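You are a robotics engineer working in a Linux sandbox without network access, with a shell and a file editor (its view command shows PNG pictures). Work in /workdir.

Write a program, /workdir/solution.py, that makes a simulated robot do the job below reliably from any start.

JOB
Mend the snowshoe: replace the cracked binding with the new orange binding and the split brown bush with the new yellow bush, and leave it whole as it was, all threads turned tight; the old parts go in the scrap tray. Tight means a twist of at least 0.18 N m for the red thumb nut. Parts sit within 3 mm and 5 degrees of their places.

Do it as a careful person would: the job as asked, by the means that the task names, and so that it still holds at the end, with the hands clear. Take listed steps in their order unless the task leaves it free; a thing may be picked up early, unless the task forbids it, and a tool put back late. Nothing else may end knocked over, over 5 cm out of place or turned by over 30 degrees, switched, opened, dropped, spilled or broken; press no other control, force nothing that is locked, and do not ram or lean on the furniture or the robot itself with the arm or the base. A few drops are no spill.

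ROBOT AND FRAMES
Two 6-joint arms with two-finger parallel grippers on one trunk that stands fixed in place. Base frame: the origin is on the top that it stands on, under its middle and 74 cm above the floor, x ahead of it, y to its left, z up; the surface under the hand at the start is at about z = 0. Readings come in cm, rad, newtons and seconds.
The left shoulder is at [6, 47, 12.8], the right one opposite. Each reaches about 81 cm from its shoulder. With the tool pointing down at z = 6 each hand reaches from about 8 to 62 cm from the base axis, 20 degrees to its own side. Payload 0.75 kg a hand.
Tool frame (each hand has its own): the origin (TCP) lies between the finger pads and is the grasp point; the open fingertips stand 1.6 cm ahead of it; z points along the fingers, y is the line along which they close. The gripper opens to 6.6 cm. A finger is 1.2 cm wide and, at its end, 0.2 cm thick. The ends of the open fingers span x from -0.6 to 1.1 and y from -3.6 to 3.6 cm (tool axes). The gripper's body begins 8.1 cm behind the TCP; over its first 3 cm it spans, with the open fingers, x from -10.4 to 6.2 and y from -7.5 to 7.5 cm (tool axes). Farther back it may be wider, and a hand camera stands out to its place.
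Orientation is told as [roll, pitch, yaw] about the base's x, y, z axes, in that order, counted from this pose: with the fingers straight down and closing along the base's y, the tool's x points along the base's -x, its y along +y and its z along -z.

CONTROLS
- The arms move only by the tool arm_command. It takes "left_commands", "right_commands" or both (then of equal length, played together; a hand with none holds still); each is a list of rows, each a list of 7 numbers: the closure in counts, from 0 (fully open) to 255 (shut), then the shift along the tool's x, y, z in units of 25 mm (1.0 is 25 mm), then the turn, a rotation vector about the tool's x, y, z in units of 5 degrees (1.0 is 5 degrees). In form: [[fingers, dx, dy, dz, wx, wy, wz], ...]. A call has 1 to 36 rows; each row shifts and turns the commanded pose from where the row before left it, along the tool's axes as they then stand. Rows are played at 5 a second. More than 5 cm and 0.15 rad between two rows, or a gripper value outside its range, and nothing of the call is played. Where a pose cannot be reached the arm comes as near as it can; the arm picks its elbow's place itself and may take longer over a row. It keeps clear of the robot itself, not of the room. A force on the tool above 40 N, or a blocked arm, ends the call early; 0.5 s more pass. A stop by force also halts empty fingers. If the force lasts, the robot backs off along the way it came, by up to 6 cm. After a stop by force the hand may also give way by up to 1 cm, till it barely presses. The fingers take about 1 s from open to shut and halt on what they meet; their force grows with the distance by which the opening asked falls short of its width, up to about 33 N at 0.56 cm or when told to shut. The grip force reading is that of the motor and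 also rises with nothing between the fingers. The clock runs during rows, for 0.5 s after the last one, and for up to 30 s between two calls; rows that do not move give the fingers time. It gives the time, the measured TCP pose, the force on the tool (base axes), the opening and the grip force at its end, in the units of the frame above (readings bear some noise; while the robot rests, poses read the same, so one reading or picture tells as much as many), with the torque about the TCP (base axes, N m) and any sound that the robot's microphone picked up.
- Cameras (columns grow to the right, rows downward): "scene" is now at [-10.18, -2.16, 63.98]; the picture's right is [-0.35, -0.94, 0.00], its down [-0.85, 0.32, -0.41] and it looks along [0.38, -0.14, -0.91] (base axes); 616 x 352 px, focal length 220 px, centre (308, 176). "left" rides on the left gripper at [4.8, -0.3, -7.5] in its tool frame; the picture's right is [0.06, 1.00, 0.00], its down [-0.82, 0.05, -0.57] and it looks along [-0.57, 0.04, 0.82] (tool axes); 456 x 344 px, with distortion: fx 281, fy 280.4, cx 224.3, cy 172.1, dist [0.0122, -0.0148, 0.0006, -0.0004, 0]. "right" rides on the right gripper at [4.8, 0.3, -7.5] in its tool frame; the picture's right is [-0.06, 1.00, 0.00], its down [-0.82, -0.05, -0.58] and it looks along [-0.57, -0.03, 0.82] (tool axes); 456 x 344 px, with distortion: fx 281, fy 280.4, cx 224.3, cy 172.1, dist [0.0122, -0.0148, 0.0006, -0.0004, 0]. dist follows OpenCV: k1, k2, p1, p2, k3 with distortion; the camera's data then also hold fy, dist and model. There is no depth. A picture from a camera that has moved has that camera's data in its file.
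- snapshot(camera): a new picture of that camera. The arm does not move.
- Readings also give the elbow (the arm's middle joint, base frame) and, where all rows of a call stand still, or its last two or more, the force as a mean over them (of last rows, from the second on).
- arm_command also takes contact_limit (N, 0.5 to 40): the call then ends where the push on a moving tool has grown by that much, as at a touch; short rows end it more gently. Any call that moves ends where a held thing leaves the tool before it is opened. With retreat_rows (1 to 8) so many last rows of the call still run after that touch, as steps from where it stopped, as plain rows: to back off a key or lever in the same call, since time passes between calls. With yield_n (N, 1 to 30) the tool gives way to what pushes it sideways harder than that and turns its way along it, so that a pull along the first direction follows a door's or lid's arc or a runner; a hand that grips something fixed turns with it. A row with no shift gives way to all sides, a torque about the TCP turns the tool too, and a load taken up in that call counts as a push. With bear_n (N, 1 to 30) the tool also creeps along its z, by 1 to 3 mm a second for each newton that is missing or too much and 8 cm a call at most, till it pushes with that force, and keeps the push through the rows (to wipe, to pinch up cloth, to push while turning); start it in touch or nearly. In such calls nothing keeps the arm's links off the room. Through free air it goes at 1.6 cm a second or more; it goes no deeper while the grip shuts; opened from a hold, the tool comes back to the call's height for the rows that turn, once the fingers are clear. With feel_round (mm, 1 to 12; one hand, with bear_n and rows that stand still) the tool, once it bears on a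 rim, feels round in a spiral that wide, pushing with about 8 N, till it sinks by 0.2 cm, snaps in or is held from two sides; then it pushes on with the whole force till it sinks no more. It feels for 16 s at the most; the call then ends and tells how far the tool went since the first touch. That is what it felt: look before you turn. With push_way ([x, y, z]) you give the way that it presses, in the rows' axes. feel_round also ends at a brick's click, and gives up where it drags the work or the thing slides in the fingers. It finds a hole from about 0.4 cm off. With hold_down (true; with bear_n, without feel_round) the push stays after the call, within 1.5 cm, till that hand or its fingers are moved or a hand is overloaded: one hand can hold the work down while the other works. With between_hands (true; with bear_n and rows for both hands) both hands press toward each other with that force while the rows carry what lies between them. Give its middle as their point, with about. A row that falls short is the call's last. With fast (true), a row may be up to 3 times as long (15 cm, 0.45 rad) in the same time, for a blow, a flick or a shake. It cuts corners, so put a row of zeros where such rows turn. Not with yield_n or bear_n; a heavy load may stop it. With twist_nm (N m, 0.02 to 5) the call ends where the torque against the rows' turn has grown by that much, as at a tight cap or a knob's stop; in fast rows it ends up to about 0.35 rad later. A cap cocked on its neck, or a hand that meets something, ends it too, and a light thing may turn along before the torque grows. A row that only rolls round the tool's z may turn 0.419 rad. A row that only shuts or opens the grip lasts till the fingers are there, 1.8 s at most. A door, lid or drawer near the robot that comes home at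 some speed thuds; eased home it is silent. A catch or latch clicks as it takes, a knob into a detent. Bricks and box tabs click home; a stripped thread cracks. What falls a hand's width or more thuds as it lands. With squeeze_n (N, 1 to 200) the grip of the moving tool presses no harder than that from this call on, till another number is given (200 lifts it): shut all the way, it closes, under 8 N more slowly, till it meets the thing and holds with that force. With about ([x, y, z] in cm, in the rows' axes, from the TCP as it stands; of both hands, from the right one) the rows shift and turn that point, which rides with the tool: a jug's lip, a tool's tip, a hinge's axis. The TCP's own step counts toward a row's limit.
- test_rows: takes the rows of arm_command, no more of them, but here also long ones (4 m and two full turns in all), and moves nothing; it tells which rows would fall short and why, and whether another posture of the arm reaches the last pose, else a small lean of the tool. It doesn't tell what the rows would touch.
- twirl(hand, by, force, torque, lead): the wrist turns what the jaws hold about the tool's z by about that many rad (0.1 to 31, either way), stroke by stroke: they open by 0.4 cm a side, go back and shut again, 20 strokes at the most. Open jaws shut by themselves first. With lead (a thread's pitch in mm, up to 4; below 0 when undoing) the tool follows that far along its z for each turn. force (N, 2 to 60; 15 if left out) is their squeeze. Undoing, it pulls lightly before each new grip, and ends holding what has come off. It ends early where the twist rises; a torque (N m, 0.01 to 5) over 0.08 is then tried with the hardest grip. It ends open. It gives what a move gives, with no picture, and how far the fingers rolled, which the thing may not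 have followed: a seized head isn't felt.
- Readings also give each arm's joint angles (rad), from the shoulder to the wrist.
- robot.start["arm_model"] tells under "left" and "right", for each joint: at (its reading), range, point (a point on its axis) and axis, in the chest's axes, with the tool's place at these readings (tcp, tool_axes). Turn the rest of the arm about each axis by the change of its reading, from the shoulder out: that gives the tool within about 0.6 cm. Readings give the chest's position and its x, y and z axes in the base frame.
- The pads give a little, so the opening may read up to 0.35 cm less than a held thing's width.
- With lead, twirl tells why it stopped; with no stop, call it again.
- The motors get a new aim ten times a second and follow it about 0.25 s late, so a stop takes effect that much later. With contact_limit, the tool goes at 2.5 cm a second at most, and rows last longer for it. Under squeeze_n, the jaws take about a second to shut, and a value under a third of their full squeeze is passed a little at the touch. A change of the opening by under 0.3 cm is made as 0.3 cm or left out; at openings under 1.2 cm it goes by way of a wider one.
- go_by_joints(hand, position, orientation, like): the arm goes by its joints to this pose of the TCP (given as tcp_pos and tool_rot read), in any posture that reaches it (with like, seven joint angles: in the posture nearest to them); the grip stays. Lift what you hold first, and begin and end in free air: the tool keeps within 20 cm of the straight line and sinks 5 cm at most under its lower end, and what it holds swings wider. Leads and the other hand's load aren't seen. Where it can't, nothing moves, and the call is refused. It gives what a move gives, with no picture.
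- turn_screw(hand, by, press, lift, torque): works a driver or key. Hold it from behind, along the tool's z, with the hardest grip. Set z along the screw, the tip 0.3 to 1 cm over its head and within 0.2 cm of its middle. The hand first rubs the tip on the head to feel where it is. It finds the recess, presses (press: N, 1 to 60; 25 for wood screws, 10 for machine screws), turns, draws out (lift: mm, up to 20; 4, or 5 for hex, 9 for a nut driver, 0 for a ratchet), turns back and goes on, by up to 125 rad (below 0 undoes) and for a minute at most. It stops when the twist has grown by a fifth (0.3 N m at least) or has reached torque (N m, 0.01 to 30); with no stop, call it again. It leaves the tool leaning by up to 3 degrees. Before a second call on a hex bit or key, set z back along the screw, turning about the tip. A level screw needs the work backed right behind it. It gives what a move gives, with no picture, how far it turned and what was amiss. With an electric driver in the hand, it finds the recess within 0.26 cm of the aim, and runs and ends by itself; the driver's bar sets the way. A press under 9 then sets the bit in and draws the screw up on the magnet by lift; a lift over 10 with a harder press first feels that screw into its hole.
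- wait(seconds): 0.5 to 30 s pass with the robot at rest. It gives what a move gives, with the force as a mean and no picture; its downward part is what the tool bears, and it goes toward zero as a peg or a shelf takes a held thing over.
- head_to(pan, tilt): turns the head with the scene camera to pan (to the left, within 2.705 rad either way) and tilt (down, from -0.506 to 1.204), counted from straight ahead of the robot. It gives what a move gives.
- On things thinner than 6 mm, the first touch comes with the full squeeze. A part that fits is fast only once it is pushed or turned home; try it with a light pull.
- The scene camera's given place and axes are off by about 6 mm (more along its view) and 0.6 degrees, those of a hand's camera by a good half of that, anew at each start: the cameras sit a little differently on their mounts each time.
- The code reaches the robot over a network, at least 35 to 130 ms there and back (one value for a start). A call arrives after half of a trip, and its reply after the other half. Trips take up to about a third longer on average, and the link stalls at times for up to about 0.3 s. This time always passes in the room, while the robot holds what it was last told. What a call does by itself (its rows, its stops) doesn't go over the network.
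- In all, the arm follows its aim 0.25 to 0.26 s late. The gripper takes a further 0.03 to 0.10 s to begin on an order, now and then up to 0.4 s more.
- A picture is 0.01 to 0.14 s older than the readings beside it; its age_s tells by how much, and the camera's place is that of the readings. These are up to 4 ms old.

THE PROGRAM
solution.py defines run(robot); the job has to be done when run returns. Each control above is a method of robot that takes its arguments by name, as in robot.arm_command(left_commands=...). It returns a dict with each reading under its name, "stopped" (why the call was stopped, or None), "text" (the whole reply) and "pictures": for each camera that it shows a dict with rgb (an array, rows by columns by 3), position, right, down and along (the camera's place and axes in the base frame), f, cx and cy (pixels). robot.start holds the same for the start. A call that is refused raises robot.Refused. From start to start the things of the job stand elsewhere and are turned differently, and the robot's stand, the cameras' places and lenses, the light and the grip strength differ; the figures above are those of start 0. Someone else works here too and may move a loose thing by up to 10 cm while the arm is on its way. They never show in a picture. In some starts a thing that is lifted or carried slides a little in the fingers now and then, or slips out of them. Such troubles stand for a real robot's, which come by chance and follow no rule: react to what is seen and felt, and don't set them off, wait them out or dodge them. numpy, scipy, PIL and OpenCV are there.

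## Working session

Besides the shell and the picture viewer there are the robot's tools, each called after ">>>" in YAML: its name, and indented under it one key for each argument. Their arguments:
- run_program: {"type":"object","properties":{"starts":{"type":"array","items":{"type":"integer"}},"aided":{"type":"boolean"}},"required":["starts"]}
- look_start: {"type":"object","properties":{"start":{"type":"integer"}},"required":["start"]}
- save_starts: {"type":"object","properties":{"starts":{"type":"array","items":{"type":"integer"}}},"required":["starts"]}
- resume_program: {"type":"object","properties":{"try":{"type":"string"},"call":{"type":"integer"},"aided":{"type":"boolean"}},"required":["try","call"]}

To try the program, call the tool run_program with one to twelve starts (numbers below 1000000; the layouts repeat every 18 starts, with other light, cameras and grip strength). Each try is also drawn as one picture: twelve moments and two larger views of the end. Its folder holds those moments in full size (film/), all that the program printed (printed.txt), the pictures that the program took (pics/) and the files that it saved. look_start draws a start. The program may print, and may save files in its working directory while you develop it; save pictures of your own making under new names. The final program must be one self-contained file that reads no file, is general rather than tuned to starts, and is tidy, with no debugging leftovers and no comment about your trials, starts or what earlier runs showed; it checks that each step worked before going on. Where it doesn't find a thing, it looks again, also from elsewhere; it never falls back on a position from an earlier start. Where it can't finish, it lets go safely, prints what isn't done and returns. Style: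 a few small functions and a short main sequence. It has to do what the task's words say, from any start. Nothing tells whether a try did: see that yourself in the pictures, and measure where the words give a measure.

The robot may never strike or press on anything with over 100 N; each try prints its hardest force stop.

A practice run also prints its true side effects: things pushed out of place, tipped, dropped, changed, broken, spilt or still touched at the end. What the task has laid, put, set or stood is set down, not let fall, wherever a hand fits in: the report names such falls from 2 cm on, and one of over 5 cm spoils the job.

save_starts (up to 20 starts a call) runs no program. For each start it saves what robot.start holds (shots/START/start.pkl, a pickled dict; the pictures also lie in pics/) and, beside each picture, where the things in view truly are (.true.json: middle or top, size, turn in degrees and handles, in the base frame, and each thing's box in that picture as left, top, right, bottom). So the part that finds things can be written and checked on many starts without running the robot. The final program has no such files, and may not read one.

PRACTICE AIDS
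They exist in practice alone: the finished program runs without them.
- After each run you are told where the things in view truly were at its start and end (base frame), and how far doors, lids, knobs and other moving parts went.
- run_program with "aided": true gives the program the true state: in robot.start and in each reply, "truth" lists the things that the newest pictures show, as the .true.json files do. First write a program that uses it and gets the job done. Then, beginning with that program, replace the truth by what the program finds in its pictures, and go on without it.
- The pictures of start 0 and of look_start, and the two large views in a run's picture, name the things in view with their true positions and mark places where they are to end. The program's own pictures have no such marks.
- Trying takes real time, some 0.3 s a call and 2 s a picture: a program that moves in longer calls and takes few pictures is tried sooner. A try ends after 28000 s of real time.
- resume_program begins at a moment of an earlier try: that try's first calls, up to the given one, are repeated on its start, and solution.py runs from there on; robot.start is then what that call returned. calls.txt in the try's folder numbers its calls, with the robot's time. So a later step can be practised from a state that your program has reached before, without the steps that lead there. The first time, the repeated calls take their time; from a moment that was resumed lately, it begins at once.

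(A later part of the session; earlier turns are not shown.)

```bash
cd /workdir && wc -l core.py vision.py job.py dev.py && cat core.py
```

```text
  175 core.py
  244 vision.py
  572 job.py
   77 dev.py
 1068 total
import numpy as np
from scipy.spatial.transform import Rotation as Rot

DOWN = np.diag([-1., 1, -1])
LINK_TO_TOOL = np.array([[0., 0, 1], [0, 1, 0], [-1, 0, 0]])
UP = np.array([0., 0, 1])


def turn(vector):
    return Rot.from_rotvec(vector).as_matrix()


def turn_of(matrix):
    return Rot.from_matrix(matrix).as_rotvec()


def facing(yaw, pitch=0.):
    return turn(UP * yaw) @ turn([0, pitch, 0]) @ DOWN


def placed(pose):
    """Axes and origin of poses [x, y, z, tilt about x, tilt about y, yaw]."""
    return turn(pose[..., 3:] * [1, 1, 0]) @ turn(pose[..., 3:] * UP), pose[..., :3]


def pose_of(rot, origin):
    tilt = np.cross(UP, rot[:, 2])
    tilt *= np.arccos(np.clip(rot[2, 2], -1, 1)) / (np.linalg.norm(tilt) + 1e-9)
    return np.r_[origin, tilt + UP * turn_of(turn(-tilt) @ rot)]


class Arm:
    def __init__(self, robot, side):
        self.robot, self.side = robot, side
        model = robot.start['arm_model'][side]
        chain = np.array([model['point'][i] for i in (1, 3, 5)] + [model['tcp']])
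        self.shoulder = chain[0] + np.round(robot.start['chest position'], 1)
        self.links = np.linalg.norm(np.diff(chain, axis=0), axis=1)
        self.offset, self.mount = np.zeros(6), np.zeros(6)
        self.closure, self.load, self.grasp, self.other = 0, None, None, None
        self.read(robot.start)
        self.aim = self.ik(self.fk(self.q)[0] + .45 * UP, DOWN)

    def fk(self, q):
        upper = Rot.from_euler('ZY', q[..., :2]).as_matrix()
        fore = upper @ turn(q[..., 2:3] * [0, 1, 0])
        hand = fore @ Rot.from_euler('XYX', q[..., 3:]).as_matrix()
        pos = self.shoulder + sum(l * r[..., 0] for l, r in zip(self.links, (upper, fore, hand)))
        return pos, hand @ LINK_TO_TOOL

    def ik(self, pos, rot):
        a, b, c = self.links
        x, y, z = pos - c * rot[:, 2] - self.shoulder
        bend = np.arccos(np.clip((x * x + y * y + z * z - a * a - b * b) / (2 * a * b), -1, 1))
        lift = -np.arctan2(z, np.hypot(x, y)) - np.arctan2(b * np.sin(bend), a + b * np.cos(bend))
        fore = Rot.from_euler('ZY', [np.arctan2(y, x), lift + bend]).as_matrix()
        wrist = Rot.from_matrix(fore.T @ rot @ LINK_TO_TOOL.T).as_euler('XYX')
        return np.r_[np.arctan2(y, x), lift, bend, wrist]

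    def read(self, reply):
        self.reply = reply
        rot = Rot.from_euler('xyz', reply[self.side + '_tool_rot']).as_matrix() @ DOWN
        self.q = self.ik(np.array(reply[self.side + '_tcp_pos']), rot)
        self.gap = reply[self.side + '_finger_gap']

    @property
    def pose(self):
        return self.fk(self.q + self.offset)

    def joints(self, pos, rot):
        """Readings that put the tool at a pose; beyond its reach the tool leans outward."""
        pos = np.array(pos, float)
        across = np.cross(pos - self.shoulder, UP)
        for lean in np.arange(0, .8, .004):
            q = self.ik(pos, turn(across * lean / np.linalg.norm(across)) @ rot) - self.offset
            if min(q[2], q[2] + self.offset[2]) > .3:
                break
        q[5] = (q[5] + np.pi) % (2 * np.pi) - np.pi
        return q

    def lead(self, q, way):
        """How far the command has to run ahead of joints that go a way, against their friction and their load."""
        fore = self.links[1] * np.cos(q[1] + q[2]) / 40
        whole = fore + self.links[0] * np.cos(q[1]) / 40
        return (way * np.array([2, 17 * whole, 11 * fore, 2.5, 4, 3]) - [0, 15 * whole, 3 * fore, 0, 0, 0]) / 1000

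    def send(self, rows, **options):
        for i in range(0, len(rows), 36):
            batch = [[self.closure, *map(float, row)] for row in rows[i:i + 36]]
            reply = self.robot.arm_command(**{self.side + '_commands': batch}, **options)
            stopped = reply['stopped'] or 'now the measured' in reply['text']
            for arm in (self, self.other):
                arm.read(reply)
                if stopped:
                    arm.aim = arm.q.copy()
            if stopped:
                return False
        return True

    def play(self, aims, rest=1, **options):
        pos, rot = self.fk(np.array([self.aim, *aims]))
        back = rot[:-1].transpose(0, 2, 1)
        shifts = np.einsum('nij,nj->ni', back, np.diff(pos, axis=0)) / 2.5
        turns = np.degrees(turn_of(back @ rot[1:])) / 5
        self.aim = aims[-1].copy()
        return self.send([*np.round(np.c_[shifts, turns], 7), *np.zeros((rest, 6))], **options)

    def line(self, goal, step):
        ends = self.fk(np.array([self.q, goal]) + self.offset)[0] - self.shoulder
        polar = np.c_[np.hypot(*ends.T[:2]), np.arctan2(ends[:, 1], ends[:, 0]), ends[:, 2]]
        length = np.linalg.norm(np.diff(polar, axis=0) * [1, polar[:, 0].max(), 1])
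        d = goal - self.q
        swing = abs(d[5] - d[0]) + abs(d[3]) + abs(d[1] + d[2] + d[4])
        path = [self.q]
        for f in np.linspace(0, 1, int(max(length / step, swing / .125)) + 2)[1:]:
            r, angle, z = polar[0] + f * (polar[1] - polar[0])
            pos = self.shoulder + [r * np.cos(angle), r * np.sin(angle), z]
            path.append(self.joints(pos, self.fk(self.q + f * d + self.offset)[1]))

    def follow(self, path, rest=2, free=True, **options):
        """Leads the joints along a path. In free air, where they end also tells where the command truly stands."""
        way, aims = np.zeros(6), []
        moving = np.ptp(path, axis=0) > 5e-4
        for before, after in zip(path, path[1:]):
            way = np.where(moving & (abs(after - before) > 5e-5), np.sign(after - before), way)
            aims += [np.where(way, q + self.lead(q, way), self.aim) for q in ([after] if aims else [before, after])]
        done = self.play(aims, rest, **options)
        if done and free:
            self.aim += .6 * abs(way) * (self.q - path[-1])
        return done

    def move(self, pos, rot, step=3., **options):
        return self.follow(self.line(self.joints(pos, rot), step), **options)

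    def settle(self, pos, rot, step=.4, **options):
        """Moves to a pose, and again where it lands off it."""
        for _ in range(3):
            self.move(pos, rot, step, **options)
            if self.is_at(pos):
                break

    def is_at(self, pos):
        return np.linalg.norm((self.pose[0] - pos) / [.12, .12, .25]) < 1

    def press(self, depth):
        """Aims under what the hand rests on; it pushes with some 20 N for each cm."""
        pos, rot = self.pose
        self.move(pos - depth * UP, rot, .4, free=False, rest=0)

    def relax(self):
        """Takes the strain off the joints, so that the hand neither presses nor creeps."""
        self.play([self.q + self.lead(self.q, 0)], 0)

    def roll(self, to, pace=.41, rest=1, **options):
        n = int(abs(to - self.aim[5]) / pace) + 1
        return self.play(np.linspace(self.aim, np.r_[self.aim[:5], to], n + 1)[1:], rest, **options)

    def jaws(self, closure, **options):
        self.closure = closure
        self.send(np.zeros((1, 6)), **options)

    def hold(self, thing):
        (pos, rot), (axes, origin) = self.pose, placed(thing.pose)
        self.load, self.grasp = thing, (rot.T @ axes, (origin - pos) @ rot)

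    def load_pose(self):
        pos, rot = self.pose
        return pose_of(rot @ self.grasp[0], pos + rot @ self.grasp[1])

    def hand_for(self, pose):
        """The hand's pose that brings the held thing to a pose."""
        axes, origin = placed(pose)
        rot = axes @ self.grasp[0].T
        return origin - rot @ self.grasp[1], rot
```

```bash
cd /workdir && cat vision.py
```

```text
import cv2
from core import *

# ---------------------------------------------------------------- shapes
# A shape is a list of (silhouette, colour). A silhouette takes the eye's place and gives
# outline points with their directions, the thing lying to the left. Lengths are in cm.


def mirrored(half):
    """Closes the right half of an outline."""
    half = np.array(half, float)
    return np.r_[half, half[::-1] * np.r_[-1, np.ones(half.shape[1] - 1)]]


def circle(radius, n=31):
    angles = np.arange(n) * 2 * np.pi / n
    return radius * np.c_[np.cos(angles), np.sin(angles)]


def spread(corners, gap, margin=0., closed=True):
    """Points along a polygon's sides, each with the direction of its side."""
    points, ways = [], []
    for a, b in zip(corners, np.roll(corners, -1, axis=0) if closed else corners[1:]):
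        length = np.linalg.norm(b - a)
        n = max(round((length - 2 * margin) / gap), 1)
        along = margin + (np.arange(n) + .5) / n * (length - 2 * margin)
        points += [a + (b - a) * s / length for s in along]
        ways += [(b - a) / length] * n
    return np.array(points), np.array(ways)


def prism(corners, low, high, gap=.4, margin=0., closed=True):
    """An upright prism: the foot of the walls that face the eye, the rim of the others."""
    points, ways = spread(np.array(corners, float), gap, margin, closed)

    def silhouette(eye):
        to_eye = eye[:2] - points
        faces_eye = to_eye[:, 0] * ways[:, 1] > to_eye[:, 1] * ways[:, 0]
        return np.c_[points, np.where(faces_eye, low, high)], np.c_[ways, 0 * faces_eye]
    return silhouette


def tube(corners, radius):
    points, ways = spread(corners, .5, .8)
    points, ways = np.r_[points, points], np.r_[ways, -ways]

    def silhouette(eye):
        out = np.cross(ways, eye - points)
        return points + radius * out / np.linalg.norm(out, axis=1, keepdims=True), ways
    return silhouette


def ledge(a, b, low, high):
    return prism([a, b], low, high, .25, closed=False)


def ring(radius, low, high, bore, colour):
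    return [(prism(circle(radius), low, high), colour), (prism(circle(bore, 14)[::-1], high, high), 'light')]


FINGER = np.array([[-1.574, 1.782, 2], [-.884, .022, -1.671], [.072, -.044, -1.52], [1.266, .272, 2]])
SHOE = [(tube(mirrored([[1.79, -16.82, 4.28], [5.2, -14.01, 2.67], [7.79, -8.56, .85], [8.81, -1.49, .81],
                        [8.59, 10.47, .8], [5.8, 21.47, .77], [2.2, 25.97, .77]]), .742), 'blue'),
        *[(ledge([x, 3.98], [x + 4, 3.98], .91, 1.24), 'dark') for x in (-7.4, 3.4)],
        *[(ledge([x, -8.55], [x - 3.2, -8.55], .64, 1.3), 'dark') for x in (-3.4, 6.6)]]
SOLE = prism(mirrored([[1.3, -6.5], [2.79, -4.9], [2.89, -1.38], [7.11, -1.38], [7.11, 1.38], [2.9, 1.38], [2.76, 11.5], [1.3, 13.5]]),
             0, .5, .3, .2)
BUCKLE = prism(mirrored([[1.08, 4.36], [1.08, 6.04]]), 5.15, 5.42, .2, .2)
TRAY = [(prism(mirrored([[12.5, -9.5], [13.5, -8.5], [13.5, 8.5], [12.5, 9.5]]), 0, 3.5, 1.), 'grey')]
NUT = ring(1.27, .37, 1.5, .31, 'red')

# ---------------------------------------------------------------- seeing


def tint(rgb, colour):
    """How strongly pixels have the colour; a thing stands out from its ground by 1 or more."""
    light = rgb.max(-1) + 10
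    r, g, b = np.moveaxis(rgb, -1, 0) / light
    shade = np.log(265 / light)
    return np.maximum(0, {'blue': lambda: (b - r - .05) / .2,
                          'red': lambda: (r - 2 * g + b - .1) / .2,
                          'yellow': lambda: (2 * g - r - b - .1) / .15,
                          'orange': lambda: (2 * r - 3 * g + b - .05 - 15 / light) / .2,
                          'brown': lambda: shade / .3 * (abs(g - b - .25) < .15) * (r - g < .45),
                          'grey': lambda: (.65 - abs(r - b)) / .15,
                          'light': lambda: (2 - shade) / .25,
                          'dark': lambda: (shade - .4) / .5,
                          'wood': lambda: (r - b - .08) / .12}[colour]())


class Thing:
    """grip is where the TCP goes to hold it, width the opening of the jaws that hold it."""

    def __init__(self, name, shape, pose=(0, 0, 0, 0, 0, 0), grip=(0, 0, 1.9), width=0.):
        self.name, self.shape, self.pose = name, shape, np.array(pose, float)
        self.grip, self.width = np.array(grip, float), width
        self.plan = shape[0][0](UP * 1e3)[0][:, :2]
        self.round = np.ptp(self.plan) < 3

    def at(self, *point):
        rot, origin = placed(self.pose)
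        return origin + rot @ point

    def outlines(self, view):
        rot, origin = placed(self.pose)
        eye = (view.frame()[1] - origin) @ rot
        return [(*silhouette(eye), colour) for silhouette, colour in self.shape]


class View:
    """A picture. A hand's camera is placed by the arm's present calibration."""

    def __init__(self, picture, arm=None):
        self.picture, self.arm = picture, arm
        self.rgb = cv2.GaussianBlur(picture['rgb'].astype(np.float32), (0, 0), .6)
        self.axes = Rot.from_matrix(np.transpose([picture[k] for k in ('right', 'down', 'along')])).as_matrix()
        self.eye = np.array(picture['position'], float)
        self.free = np.pad(np.ones(np.subtract(self.rgb.shape[:2], 8), np.float32), 4)
        if arm:
            self.q = arm.q.copy()
            pos, rot = arm.fk(self.q)
            self.axes, self.eye = rot.T @ self.axes, (self.eye - pos) @ rot
            self.mask_fingers()

    def mask_fingers(self):
        pos, rot = self.arm.pose
        for side in (1, -1):
            corners = self.project((FINGER + [0, self.arm.gap / 2, 0]) * [1, side, 1], pose_of(rot @ DOWN, pos))
            corners[[0, 3]] += 20 * (corners[[0, 3]] - corners[[1, 2]])
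            cv2.fillPoly(self.free, [np.int32(corners)], 0)
            cv2.polylines(self.free, [np.int32(corners)], False, 0, 5)

    def frame(self):
        if not self.arm:
            return self.axes, self.eye
        pos, rot = self.arm.fk(self.q + self.arm.offset)
        return rot @ turn(self.arm.mount[3:]) @ self.axes, pos + rot @ (self.eye + self.arm.mount[:3])

    def project(self, points, pose):
        """Pixels of points that are given in the frame of a pose, or of each of many poses."""
        (axes, eye), (rot, origin), lens = self.frame(), placed(pose), self.picture
        seen = points @ (rot.swapaxes(-1, -2) @ axes) + ((origin - eye) @ axes)[..., None, :]
        x, y = (np.clip(seen[..., i] / np.maximum(seen[..., 2], 1), -1.6, 1.6) for i in (0, 1))
        k1, k2, p1, p2, _ = lens.get('dist', np.zeros(5))
        r2 = x * x + y * y
        bend = 1 + r2 * (k1 + r2 * k2) + 2 * (p1 * y + p2 * x)
        return np.stack([(x * bend + p2 * r2) * lens['f'] + lens['cx'],
                         (y * bend + p1 * r2) * lens.get('fy', lens['f']) + lens['cy']], -1)

    def normals(self, points, ways, pose):
        """Pixels of outline points, the outward direction at each, and the pixels to a cm there."""
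        pixels = self.project(points, pose)
        along = (self.project(points + .02 * ways, pose) - pixels) / .02
        scale = np.linalg.norm(along, axis=-1, keepdims=True) + 1e-6
        return pixels, along[..., ::-1] * [-1, 1] / scale, scale


def sample(image, pixels):
    return cv2.remap(image, pixels.astype(np.float32), None, cv2.INTER_LINEAR)


def search(thing, view, reach, swing):
    """Moves the thing, by up to reach and swing, to where its colour stands out along most of its outline."""
    points, ways, colour = thing.outlines(view)[0]
    points, ways = (part[::len(part) // 70 + 1] for part in (points, ways))
    mine = tint(view.rgb, colour)
    inside, outside = mine * view.free, mine + 9 * (1 - view.free)
    rng = np.random.default_rng(0)
    span = np.array([reach, reach, 0, 0, 0, swing])
    poses = thing.pose + span * rng.uniform(-1, 1, (int(np.clip(reach ** 2 * (20 + 40 * swing), 600, 20000)), 6))
    for step in (1.5, .8, .4, .2, .1):
        pixels, out, scale = view.normals(points, ways, poses)
        lead = sample(inside, pixels - .45 * scale * out) - sample(outside, pixels + .6 * scale * out)
        score = np.clip(lead, 0, 1).mean(1)
        best = poses[np.argsort(-score)[:30]]
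        jitter = np.minimum(span, step * np.array([1, 1, 0, 0, 0, .12])) * rng.normal(size=(600, 6))
        poses = np.r_[best, np.repeat(best, 20, axis=0) + jitter]
    thing.pose = best[0]
    return score.max()


def trace(view, pose, points, ways, colour, reach):
    """For each outline point: whether an edge of the colour lies within reach pixels, where, and its normal."""
    pixels, out, _ = view.normals(points, ways, pose)
    steps = np.arange(-reach - 3, reach + 3.1, .5)
    lines = pixels[:, None] + out[:, None] * steps[:, None]
    rgb, free = sample(view.rgb, lines), sample(view.free, lines)[:, 6:-6]
    mine = tint(rgb, colour)
    fits = np.clip(np.minimum(mine[:, :-12] - mine[:, 12:], 3 * (mine[:, 4:-8] - mine[:, 8:-4])), 0, 1) * free
    if colour in ('blue', 'grey', 'dark'):
        fits *= tint(rgb[:, 12:], 'wood') > 1
    slope = np.linalg.norm(rgb[:, 7:-5] - rgb[:, 5:-7], axis=2)
    rows, best = np.arange(len(points)), (fits * slope)[:, 1:-1].argmax(1) + 1
    before, peak, after = (slope[rows, best + i] for i in (-1, 0, 1))
    good = (fits[rows, best] > .5) & (peak >= np.maximum(before, after)) & (peak > 6)
    shift = steps[best + 6] + .25 * (after - before) / np.maximum(2 * peak - before - after, 1e-3)
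    return good, pixels + out * shift[:, None], out


def edges(thing, view, reach):
    """The thing's outline points that have an edge near them, those edges, and their normals."""
    parts = [(part[0], *trace(view, thing.pose, *part, reach)) for part in thing.outlines(view)]
    points, good, pixels, out = map(np.concatenate, zip(*parts))
    return points[good], pixels[good], out[good]


def misfit(view, found, pose):
    points, pixels, out = found
    return ((view.project(points, pose) - pixels) * out).sum(1)


def solve(misses, x, scatter, rounds):
    """Least squares that discounts misses beyond scatter and keeps x near zero."""
    for _ in range(rounds):
        miss = misses(x)
        slope = np.array([misses(x + nudge) - miss for nudge in 1e-3 * np.eye(len(x))]) / 1e-3
        weighted = slope / (scatter ** 2 + miss ** 2)
        x = x - np.linalg.solve(weighted @ slope.T + np.eye(len(x)), weighted @ miss + x)
    return x, abs(misses(x))


def fit(thing, views, slack, off=.7):
    """Refines a pose that is up to off cm wrong, each part by about its slack; gives the share of outline that matches."""
    start, slack, x = thing.pose.copy(), np.array(slack, float), np.zeros(6)
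    widest = off * views[0].picture['f'] / np.linalg.norm(views[0].frame()[1] - start[:3])
    for reach in [*np.geomspace(max(widest, 3), 2, 5).round(), 2]:
        found = [edges(thing, view, reach) for view in views]
        x, misses = solve(lambda x: np.concatenate([misfit(view, part, start + slack * x) for view, part in zip(views, found)]),
                          x, .3 * reach, 3)
        thing.pose = start + slack * x
    return (misses < 1.2).sum() / sum(len(part[0]) for view in views for part in thing.outlines(view))


def adjust(arms, shoe, start, seen):
    """Finds the joint offsets, the cameras' seats and the snowshoe's place that explain all the edges seen."""
    def misses(x):
        for arm, part in zip(arms, (x[:12], x[12:24])):
            arm.offset, arm.mount = .04 * part[:6], [.4, .4, .4, .006, .006, 0] * part[6:]
        shoe.pose = start + [1.5, 1.5, 0, 0, 0, .03] * x[24:]
        return np.concatenate([misfit(*part, shoe.pose) for part in seen])
    x = np.zeros(30)
    for scatter in (30, 8, 2, 1):
        x, miss = solve(misses, x, scatter, 2)
    return np.median(miss)
```

```bash
cd /workdir && cat job.py
```

```text
from vision import *

# ---------------------------------------------------------------- moving about

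HOVER = 11.                 # height of the TCP between places
REACH = 56.                 # how far from its shoulder a hand works upright
ROLL = 2.9                  # how far the wrist rolls either way
OPEN, AJAR, SHUT = 80, 115, 255
STUDS, STUD_TIP = (-5.8, 5.8), 4.7
NUT_FREE = 4.28             # height of a nut that rests on the start of its thread
PIN = .6                    # how far under the deck the hand aims that pins the snowshoe
PAD = .3                    # how far the middle of the finger pads lies beside the TCP
TIGHT = .38                 # N m at the wrist, of which its own friction takes a little


class Trouble(Exception):
    pass


class Missed(Trouble):
    """A part is not in the hand, or not in its place; it is worth another try."""


class Bench:
    def __init__(self, robot):
        def binding(name, colour):
            return Thing(name, [(SOLE, colour), (BUCKLE, colour)], grip=(0, 5.2, 5.6), width=1.7)

        def bush(name, colour):
            return Thing(name, ring(1.1, 0, 1.2, .35, colour), width=2)
        self.robot = robot
        self.arms = self.left, self.right = Arm(robot, 'left'), Arm(robot, 'right')
        self.left.other, self.right.other = self.right, self.left
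        self.shoe, self.tray = Thing('snowshoe', SHOE), Thing('scrap tray', TRAY)
        self.binding, self.cracked = binding('orange binding', 'orange'), binding('cracked binding', 'grey')
        self.new_bush, self.old_bush = bush('new bush', 'yellow'), bush('sound bush', 'yellow')
        self.split_bush = bush('split bush', 'brown')
        self.nuts = [Thing('nut', NUT, width=2.35) for _ in STUDS]
        self.things = [self.shoe, self.tray, self.binding, self.cracked, self.new_bush, self.old_bush, self.split_bush, *self.nuts]
        self.seats = {self.binding: (0, 0, 2), self.cracked: (0, 0, 2), **{nut: (x, 0, 3.7) for nut, x in zip(self.nuts, STUDS)}}
        self.mounted = {self.cracked, *self.nuts}
        self.shoe_home = None

    def seat(self, part):
        return np.r_[self.shoe.at(*self.seats[part]), self.shoe.pose[3:]]


def at(spot, z):
    return np.r_[spot[:2], z]


def raised(pose, by):
    return pose + [0, 0, by, 0, 0, 0]


def span(a, b):
    return np.linalg.norm(a[..., :2] - b[..., :2], axis=-1)


def azimuth(arm, spot):
    return np.arctan2(spot[1] - arm.shoulder[1], spot[0] - arm.shoulder[0])


def look(arm):
    return View(arm.robot.snapshot(camera=arm.side)['pictures'][arm.side], arm)


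def fly(arm, pos, rot):
    """Rises clear of the bench and goes over to a place, staying clear."""
    height = max(HOVER, 7.5 + (arm.load.grip[2] if arm.load else 0))
    here, axes = arm.pose
    if here[2] < height - 1:
        arm.move(at(here, height), axes, .7 if arm.load else 1.5)
    goal = at(pos, max(pos[2], height))
    for _ in range(3):
        check_load(arm)
        if arm.move(goal, rot):
            return check_load(arm)
    raise Trouble(f'the {arm.side} hand is held up on its way')


def withdraw(arm):
    fly(arm, arm.shoulder + [28, 0, 12], facing(0))


def check_load(arm):
    """Keeps track of the held thing, and notices when it has slipped out."""
    thing = arm.load
    if thing:
        thing.pose = arm.load_pose()
        if arm.gap < thing.width - .7:
            thing.pose[2:5], arm.load = 0, None
            raise Missed(f'the {thing.name} slipped out')


def room(bench, points, *but):
    """How far points are from everything that stands on the table."""
    free = np.ones((400, 400), np.uint8)
    for thing in bench.things:
        if thing not in but and thing.pose.any():
            plan = thing.plan @ turn(UP * thing.pose[5])[:2, :2].T + thing.pose[:2]
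            cv2.fillConvexPoly(free, cv2.convexHull(np.int32(2 * plan + 200.5)), 0)
    cv2.circle(free, (200, 200), 10, 0, -1)
    cells = np.int32(2 * points + 200.5)
    return cv2.distanceTransform(free, cv2.DIST_L2, 5)[cells[..., 1], cells[..., 0]] / 2


def free_place(bench, thing, near, needs):
    """A place on the table near a spot, with room round the thing, where each (arm, point of it) is in reach."""
    yaw = bench.shoe.pose[5]
    axes = turn(UP * yaw)[:2, :2]
    spots = near[:2] + np.mgrid[-15:8:.5, -20:20:.5].reshape(2, -1).T
    score = np.minimum(room(bench, spots[:, None] + thing.plan[::4] @ axes.T, thing).min(1), 4) - .15 * span(spots, near)
    for arm, point in needs:
        score -= 99 * (abs(span(spots + axes @ point[:2], arm.shoulder) - (REACH + 22) / 2) > (REACH - 22) / 2)
    if score.max() < -9:
        raise Trouble(f'there is no room for the {thing.name}')
    return np.r_[spots[score.argmax()], 0, 0, 0, yaw]


# ---------------------------------------------------------------- finding things

def survey(bench, *things):
    """Looks for things with the head's camera, both arms being out of the way."""
    for arm in bench.arms:
        withdraw(arm)
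    bench.robot.head_to(pan=0, tilt=1.1)
    view = View(bench.robot.snapshot(camera='scene')['pictures']['scene'])
    for thing in things:
        x, y, reach, swing = {bench.shoe: (35, 0, 25, .5), bench.tray: (35, 25, 30, 1.6)}.get(thing, (25, -25, 35, np.pi))
        thing.pose = np.array([x, y, 0, 0, 0, 0.])
        sight(bench, thing, view, reach, swing)


def sight(bench, thing, view, reach, swing):
    """Moves the thing to where a view shows it, if it does; its look-alikes are left out."""
    for other in bench.things:
        if other is not thing and other.shape[0][1] == thing.shape[0][1] and other.round and other.pose.any():
            cv2.fillConvexPoly(view.free, np.int32(view.project(np.c_[circle(2), np.full(31, .6)], other.pose)), 0)
    before = thing.pose.copy()
    seen = search(thing, view, reach, swing * (not thing.round)) > (.6 if thing.round else .3)
    if seen and view.arm:
        seen = fit(thing, [view], [1, 1, .2, 0, 0, .1 * (not thing.round)]) > .2
    if not seen:
        thing.pose = before
    return seen


def find(bench, arm, thing):
    """Looks for a loose thing, also from the sides and with the head's camera, till two looks agree."""
    for attempt, (back, height, side) in enumerate(2 * [(7, 15, 0), (7, 15, 0), (10, 22, .7), (10, 22, -.7), (7, 15, 0)]):
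        if attempt == 5:
            survey(bench, thing)
        before, middle = thing.pose.copy(), thing.at(*thing.plan.mean(0), 0)
        yaw = azimuth(arm, middle) + side
        back = np.clip(span(middle, arm.shoulder) - 17, 0, back)
        fly(arm, at(middle - back * np.array([np.cos(yaw), np.sin(yaw), 0]), height), facing(yaw))
        if arm.closure:
            arm.jaws(0)
        view = look(arm)
        if (thing.round and sight(bench, thing, view, 2.5, 0) or sight(bench, thing, view, 14, np.pi)) and span(thing.pose, before) < 2:
            return
    raise Trouble(f'the {thing.name} is not to be found')


def sight_shoe(bench, arm):
    """Measures where the snowshoe is from beside its studs, and gives that view."""
    shoe = bench.shoe
    for back, height, reach in ((8, 13, 1), (8, 13, 12), (10, 22, 14), (8, 13, 4)):
        fly(arm, shoe.at(-back, 0, height), facing(shoe.pose[5]))
        if arm.closure:
            arm.jaws(0)
        view, before = look(arm), shoe.pose.copy()
        search(shoe, view, reach, .04 * reach)
        if fit(shoe, [view], [.5, .5, .03, 0, 0, .03]) < .15:
            shoe.pose = before
        elif span(shoe.pose, before) < 1.5:
            shoe.pose[2] = 0
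            for part in bench.mounted:
                part.pose = bench.seat(part)
            return view
    raise Trouble('the snowshoe is not to be found')


def calibrate(bench):
    """Looks at the snowshoe from several sides with each hand, and learns where the hands truly are; tells if all agrees."""
    sights = {bench.right: [(-3, 0, 20, 0, 0), (0, 8, 15, -1.4, 0), (-10, -10, 15, .8, -.45), (0, -7, 14, 1.6, 0),
                            (8, 0, 14, 3.1, 0), (-2, 0, 11, 0, 0), (-8, 0, 12, .4, 0)],
              bench.left: [(-3, 20, 20, 0, 0), (0, 24, 13, -1.6, 0), (0, 14, 14, 1.5, 0), (5, 18, 14, -3.1, 0),
                           (0, 16, 17, -1.57, -.3), (-8, 16, 11, -.8, 0)]}
    shoe, start, seen = bench.shoe, bench.shoe.pose.copy(), []
    for arm, places in sights.items():
        others = len(seen)
        for *point, yaw, pitch in places:
            fly(arm, shoe.at(*point), facing(yaw, pitch))
            view, probe = look(arm), Thing(shoe.name, SHOE, shoe.pose)
            search(probe, view, *((3, .1) if len(seen) > others else (6, .2)))
            if fit(probe, [view], [1, 1, 2, .06, .06, .05]) > .04:
                seen.append((view, edges(probe, view, 2)))
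                scatter = adjust(bench.arms, shoe, start, seen)
        if len(seen) < others + 4 or scatter > 1:
            return False
        withdraw(arm)
    before = shoe.pose.copy()
    sight_shoe(bench, bench.right)
    return span(shoe.pose, before) < .5


# ---------------------------------------------------------------- handling parts

def grip_turn(bench, arm, thing):
    """The hand's yaw on a thing: in the wrist's range, with room for the fingers, and its bulk off the back of the bench."""
    turns = np.array([0, np.pi]) if not thing.round else np.arange(12) * np.pi / 6
    yaws, spot = thing.pose[5] + turns, thing.at(*thing.grip)
    score = -9. * (np.cos(azimuth(arm, spot) - yaws) < np.cos(ROLL - .1)) - .01 * turns
    if thing.round and thing not in bench.mounted:
        fingers = spot[:2] + np.multiply.outer([-3, 3], np.c_[-np.sin(yaws), np.cos(yaws)])
        score += np.minimum(room(bench, fingers, thing).min(0), 1.5) + .5 * np.cos(yaws) * np.sign(40 - spot[0])
    return turns[score.argmax()]


def grasp(bench, arm, thing):
    """Finds a part, comes down round it, looks at it from close by and shuts the jaws on it."""
    loose = thing not in bench.mounted
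    if loose:
        find(bench, arm, thing)
    else:
        sight_shoe(bench, arm)
    twist = grip_turn(bench, arm, thing)
    if thing.round:
        thing.pose[5], twist = thing.pose[5] + twist, 0

    def hand(above):
        rot = placed(thing.pose)[0] @ facing(twist)
        return thing.at(*thing.grip) + above * UP - PAD * rot[:, 0], rot
    fly(arm, *hand(3))
    arm.jaws(OPEN)
    arm.move(*hand(1.5), 1.2)
    if loose and fit(thing, [look(arm)], [.5, .5, .5, *np.multiply([.02, .02, .05], not thing.round)], 1.) < .2:
        raise Missed(f'the {thing.name} is not under the hand')
    arm.settle(*hand(0), .5)
    arm.jaws(SHUT)
    if abs(arm.gap - thing.width) > .35:
        arm.jaws(OPEN)
        raise Missed(f'the jaws did not shut on the {thing.name}')
    arm.hold(thing)


def inspect(arm):
    """Measures how the held part sits in the fingers."""
    check_load(arm)
    thing = arm.load
    if fit(thing, [look(arm)], [.2, .2, .15, .02, .02, .03 * (not thing.round)]) < .12:
        raise Missed(f'the {thing.name} sits askew in the fingers')
    arm.hold(thing)


def release(arm):
    check_load(arm)
    arm.relax()
    arm.load = None
    arm.jaws(OPEN)


def set_down(arm, pose):
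    """Lowers the held part till what is under it takes it over, and lets go."""
    thing = arm.load
    fly(arm, *arm.hand_for(pose))
    arm.move(*arm.hand_for(raised(pose, 1.2)), 1.2)
    for height in (-.4, -.8, -1.2):
        check_load(arm)
        arm.move(*arm.hand_for(raised(pose, height)), .4, free=False)
        if arm.load_pose()[2] > pose[2] + height + .2:
            break
    release(arm)


def slip_on(arm, pose):
    """Lowers the held part over its studs, down to a pose, and lets go once it is there."""
    thing = arm.load
    entry = STUD_TIP - pose[2]
    wiggle = np.outer([.5, 1, .5, 0, -.5, -1, -.5, 0], [0, 0, 0, 0, 0, .28 if thing.round else .025])
    fly(arm, *arm.hand_for(pose))
    for nudge in [(0, 0), (0, 0), *circle(.12, 5), *circle(.22, 6)]:
        goal = pose + [*nudge, 0, 0, 0, 0]
        arm.move(*arm.hand_for(raised(goal, entry + 1)), 1)
        inspect(arm)
        arm.settle(*arm.hand_for(raised(goal, entry + .3)))
        arm.move(*arm.hand_for(raised(goal, entry - .45)), .2, free=False)
        arm.play(arm.aim + wiggle)
        inspect(arm)
        if max(thing.at(x, 0, 0)[2] for x in ([0] if thing.round else STUDS)) < STUD_TIP - .22:
            arm.move(*arm.hand_for(np.r_[thing.pose[:2], pose[2] - .25, pose[3:]]), .3, free=False)
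            check_load(arm)
            if thing.pose[2] < pose[2] + .35:
                return release(arm)
    raise Missed(f'the {thing.name} does not go over the studs')


def persist(bench, arm, action):
    """Runs an action, and runs it again when a part was missed."""
    for tries_left in (3, 2, 1, 0):
        try:
            return action()
        except Missed as miss:
            if not tries_left:
                raise
            print(f'Trying again: {miss}.')
            put_aside(bench, arm)
            arm.jaws(OPEN)


def put_aside(bench, arm):
    """Sets down what the hand holds, if anything, beside the snowshoe's toe."""
    if arm.load:
        set_down(arm, free_place(bench, arm.load, bench.shoe.at(-15, -10, 0), [(arm, arm.load.grip)]))


def take(bench, arm, thing):
    grasp(bench, arm, thing)
    bench.mounted.discard(thing)


def shift(bench, arm, thing, pose):
    def action():
        take(bench, arm, thing)
        set_down(arm, pose)
    persist(bench, arm, action)


def park(bench, thing):
    arm = bench.right
    shift(bench, arm, thing, free_place(bench, thing, bench.shoe.at(-15, -10, 0), [(arm, thing.grip)]))


def scrap(bench, thing, place):
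    """Lays a part in the tray. What the left hand cannot reach is first brought over by the right."""
    left, right, tray = bench.left, bench.right, bench.tray
    if span(thing.at(*thing.grip), left.shoulder) > REACH:
        shift(bench, right, thing, free_place(bench, thing, np.array([15, -2]), [(arm, thing.grip) for arm in bench.arms]))
    withdraw(right)
    for _ in range(3):
        find(bench, left, tray)
        yaw = (tray.pose[5] + np.pi / 2) % np.pi - np.pi / 2
        tray.pose[5] = yaw
        shift(bench, left, thing, np.r_[at(tray.at(*place, 0), .4), 0, 0, yaw - np.pi / 2])
        find(bench, left, tray)
        if all(abs((thing.at(*thing.plan.mean(0), 0) - tray.pose[:3]) @ placed(tray.pose)[0])[:2] < (12, 8)):
            return withdraw(left)
    raise Trouble(f'the {thing.name} does not stay in the tray')


def mount(bench, thing):
    """Puts a part on its studs, and checks that it lies there."""
    arm, rests = bench.right, NUT_FREE - 3.7 if thing in bench.nuts else 0

    def action():
        pin_shoe(bench)
        take(bench, arm, thing)
        pose = raised(bench.seat(thing), rests)
        slip_on(arm, pose)
        fly(arm, arm.pose[0] + 5 * UP, arm.pose[1])
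        if fit(thing, [look(arm)], [.3, .3, .3, 0, 0, .03]) < .2 or np.linalg.norm((thing.pose - pose) / [2, 2, 1, 1, 1, 1]) > .4:
            raise Missed(f'the {thing.name} is not in its place')
    persist(bench, arm, action)
    bench.mounted.add(thing)


def pin_shoe(bench):
    """Has the snowshoe in the right hand's reach and view, with the left hand pinning its heel; gives that view."""
    shoe, left, right = bench.shoe, bench.left, bench.right
    needs = [(right, np.array([STUDS[1], 0, 0])), (right, bench.binding.grip)]
    for _ in range(5):
        if any(span(shoe.at(*point), arm.shoulder) > REACH + 1 for arm, point in needs):
            drag_shoe(bench, free_place(bench, shoe, shoe.pose, needs))
        spot, rot = shoe.at(0, 22, 2.85), facing(shoe.pose[5] + np.pi / 2)
        if np.linalg.norm(left.pose[0] - spot) > 1.5:
            fly(left, spot, rot)
            left.jaws(OPEN)
            left.move(spot + UP, rot, 1.5)
            left.move(spot - PIN * UP, rot, .4, free=False)
        view = sight_shoe(bench, right)
        if np.linalg.norm(left.pose[0] - shoe.at(0, 22, 2.85)) < 1.5:
            return view
    raise Trouble('the snowshoe does not stay under the left hand')


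def drag_shoe(bench, pose):
    """The left hand slides the snowshoe by its binding."""
    arm, shoe = bench.left, bench.shoe
    binding = bench.cracked if bench.cracked in bench.mounted else bench.binding
    withdraw(bench.right)
    for _ in range(3):
        persist(bench, arm, lambda: grasp(bench, arm, binding))
        arm.move(*arm.hand_for(raised(pose, 2)), .6, free=False)
        shoe.pose[[0, 1, 5]] = arm.load_pose()[[0, 1, 5]]
        release(arm)
        sight_shoe(bench, arm)
        if span(shoe.pose, pose) < 1 and abs(shoe.pose[5] - pose[5]) < .1:
            return withdraw(arm)
    raise Trouble('the snowshoe does not slide')


# ---------------------------------------------------------------- turning nuts

def over_nut(arm, nut, roll):
    """The hand's pose round a nut on its stud, with the wrist rolled to where a stroke begins."""
    return nut.at(0, 0, 1.65), facing(azimuth(arm, nut.pose) - roll)


def straddle(bench, nut, roll):
    arm = bench.right
    pin_shoe(bench)
    spot, rot = over_nut(arm, nut, roll)
    fly(arm, spot, rot)
    arm.jaws(OPEN)
    arm.move(spot + UP, rot, 1.2)
    arm.settle(spot, rot)


def nut_height(arm, nut, roll):
    """Opens the jaws, rolls the wrist and sees how high the nut sits."""
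    arm.jaws(AJAR)
    if abs(arm.aim[5] - roll) > .2:
        arm.roll(roll)
    if fit(nut, [look(arm)], [.2, .2, .2, 0, 0, 0]) < .3:
        raise Missed('the nut is not between the fingers')
    return nut.pose[2]


def grip_nut(arm, nut):
    spot, rot = over_nut(arm, nut, arm.q[5] + arm.offset[5])
    if not arm.is_at(spot):
        arm.settle(spot, rot)
    arm.jaws(SHUT)
    if abs(arm.gap - nut.width) > .35:
        raise Missed('the jaws did not shut on the nut')


def stroke(bench, to, pace=.41, **options):
    """Turns the held nut; tells whether the stroke ran to its end. A stop also slackens the hand that pins."""
    whole = bench.right.roll(to, pace, **options)
    if not whole:
        bench.left.press(PIN)
    if bench.right.gap < 1.8:
        raise Missed('the nut slipped from the fingers')
    return whole


def unscrew(bench, nut):
    arm = bench.right
    straddle(bench, nut, ROLL)
    for strokes in range(18):
        if nut_height(arm, nut, ROLL) > NUT_FREE - .15 and strokes >= 8:
            bench.seats[nut] = (*bench.seats[nut][:2], NUT_FREE)
            return
        grip_nut(arm, nut)
        stroke(bench, -ROLL)
    raise Trouble('a nut does not come undone')


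def twist_home(bench, nut):
    """Turns a nut that has come down in small steps; tells whether it got tight."""
    arm, twists = bench.right, [0, 0]
    if arm.q[5] > ROLL - 1.1:
        nut_height(arm, nut, 0)
        grip_nut(arm, nut)
    for _ in range(15):
        stroke(bench, arm.aim[5] + .07, rest=3)
        twists.append(arm.reply[arm.side + '_ft_torque'][2])
        if np.mean(twists[-3:]) >= TIGHT:
            return True
    return False


def tighten(bench, nut):
    arm = bench.right
    straddle(bench, nut, -ROLL)
    for _ in range(16):
        high = nut_height(arm, nut, -ROLL) > bench.seat(nut)[2] + .3
        grip_nut(arm, nut)
        arm.press(.1)
        if not stroke(bench, ROLL, .41 if high else .2, twist_nm=.12) and twist_home(bench, nut):
            if nut_height(arm, nut, arm.aim[5]) > bench.seat(nut)[2] + .3:
                raise Trouble('a nut jams before it is down')
            return
    raise Trouble('a nut does not come tight')


# ---------------------------------------------------------------- the job

def get_bearings(bench):
    for _ in range(3):
        survey(bench, bench.shoe, bench.tray, bench.binding, bench.new_bush)
        if calibrate(bench):
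            break
    else:
        raise Trouble('the hands do not see the snowshoe clearly')
    bench.shoe_home = bench.shoe.pose.copy()
    for thing in (bench.new_bush, bench.binding):
        find(bench, bench.right, thing)


def take_off_nuts(bench):
    for nut in bench.nuts:
        seat = bench.seats[nut]
        persist(bench, bench.right, lambda: unscrew(bench, nut))
        park(bench, nut)
        bench.seats[nut] = seat


def take_off_bushes(bench):
    view, shoe = pin_shoe(bench), bench.shoe
    tops = np.array([view.project(np.c_[circle(.75) + [x, 0], np.full(31, 3.7)], shoe.pose) for x in STUDS])
    split, sound = (STUDS[i] for i in np.argsort(tint(sample(view.rgb, tops), 'yellow').mean(1)))
    for bush, x in ((bench.split_bush, split), (bench.new_bush, split), (bench.old_bush, sound)):
        bench.seats[bush] = (x, 0, 2.5)
    bench.mounted |= {bench.split_bush, bench.old_bush}
    park(bench, bench.old_bush)
    withdraw(bench.left)
    scrap(bench, bench.split_bush, (5.5, -6))


def scrap_cracked_binding(bench):
    scrap(bench, bench.cracked, (-3.5, 0))


def fit_new_binding(bench):
    mount(bench, bench.binding)


def fit_bushes(bench):
    for bush in (bench.new_bush, bench.old_bush):
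        mount(bench, bush)


def fit_and_tighten_nuts(bench):
    for nut in bench.nuts:
        mount(bench, nut)
        persist(bench, bench.right, lambda: tighten(bench, nut))


def put_shoe_back(bench):
    withdraw(bench.left)
    sight_shoe(bench, bench.right)
    if span(bench.shoe.pose, bench.shoe_home) > 2 or abs(bench.shoe.pose[5] - bench.shoe_home[5]) > .15:
        drag_shoe(bench, bench.shoe_home)


STEPS = [get_bearings, take_off_nuts, take_off_bushes, scrap_cracked_binding,
         fit_new_binding, fit_bushes, fit_and_tighten_nuts, put_shoe_back]


def clear_hands(bench):
    for arm in bench.arms:
        for action in (lambda: put_aside(bench, arm), lambda: arm.jaws(OPEN), lambda: withdraw(arm)):
            try:
                action()
            except (Trouble, bench.robot.Refused) as trouble:
                print(f'While clearing the hands: {trouble}.')


def run(robot):
    bench, steps = Bench(robot), list(STEPS)
    try:
        while steps:
            steps[0](bench)
            steps.pop(0)
        print('The snowshoe is mended.')
    except (Trouble, robot.Refused) as trouble:
        print(f'Stopped: {trouble}. Not done:', ', '.join(step.__name__.replace('_', ' ') for step in steps))
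    clear_hands(bench)
```

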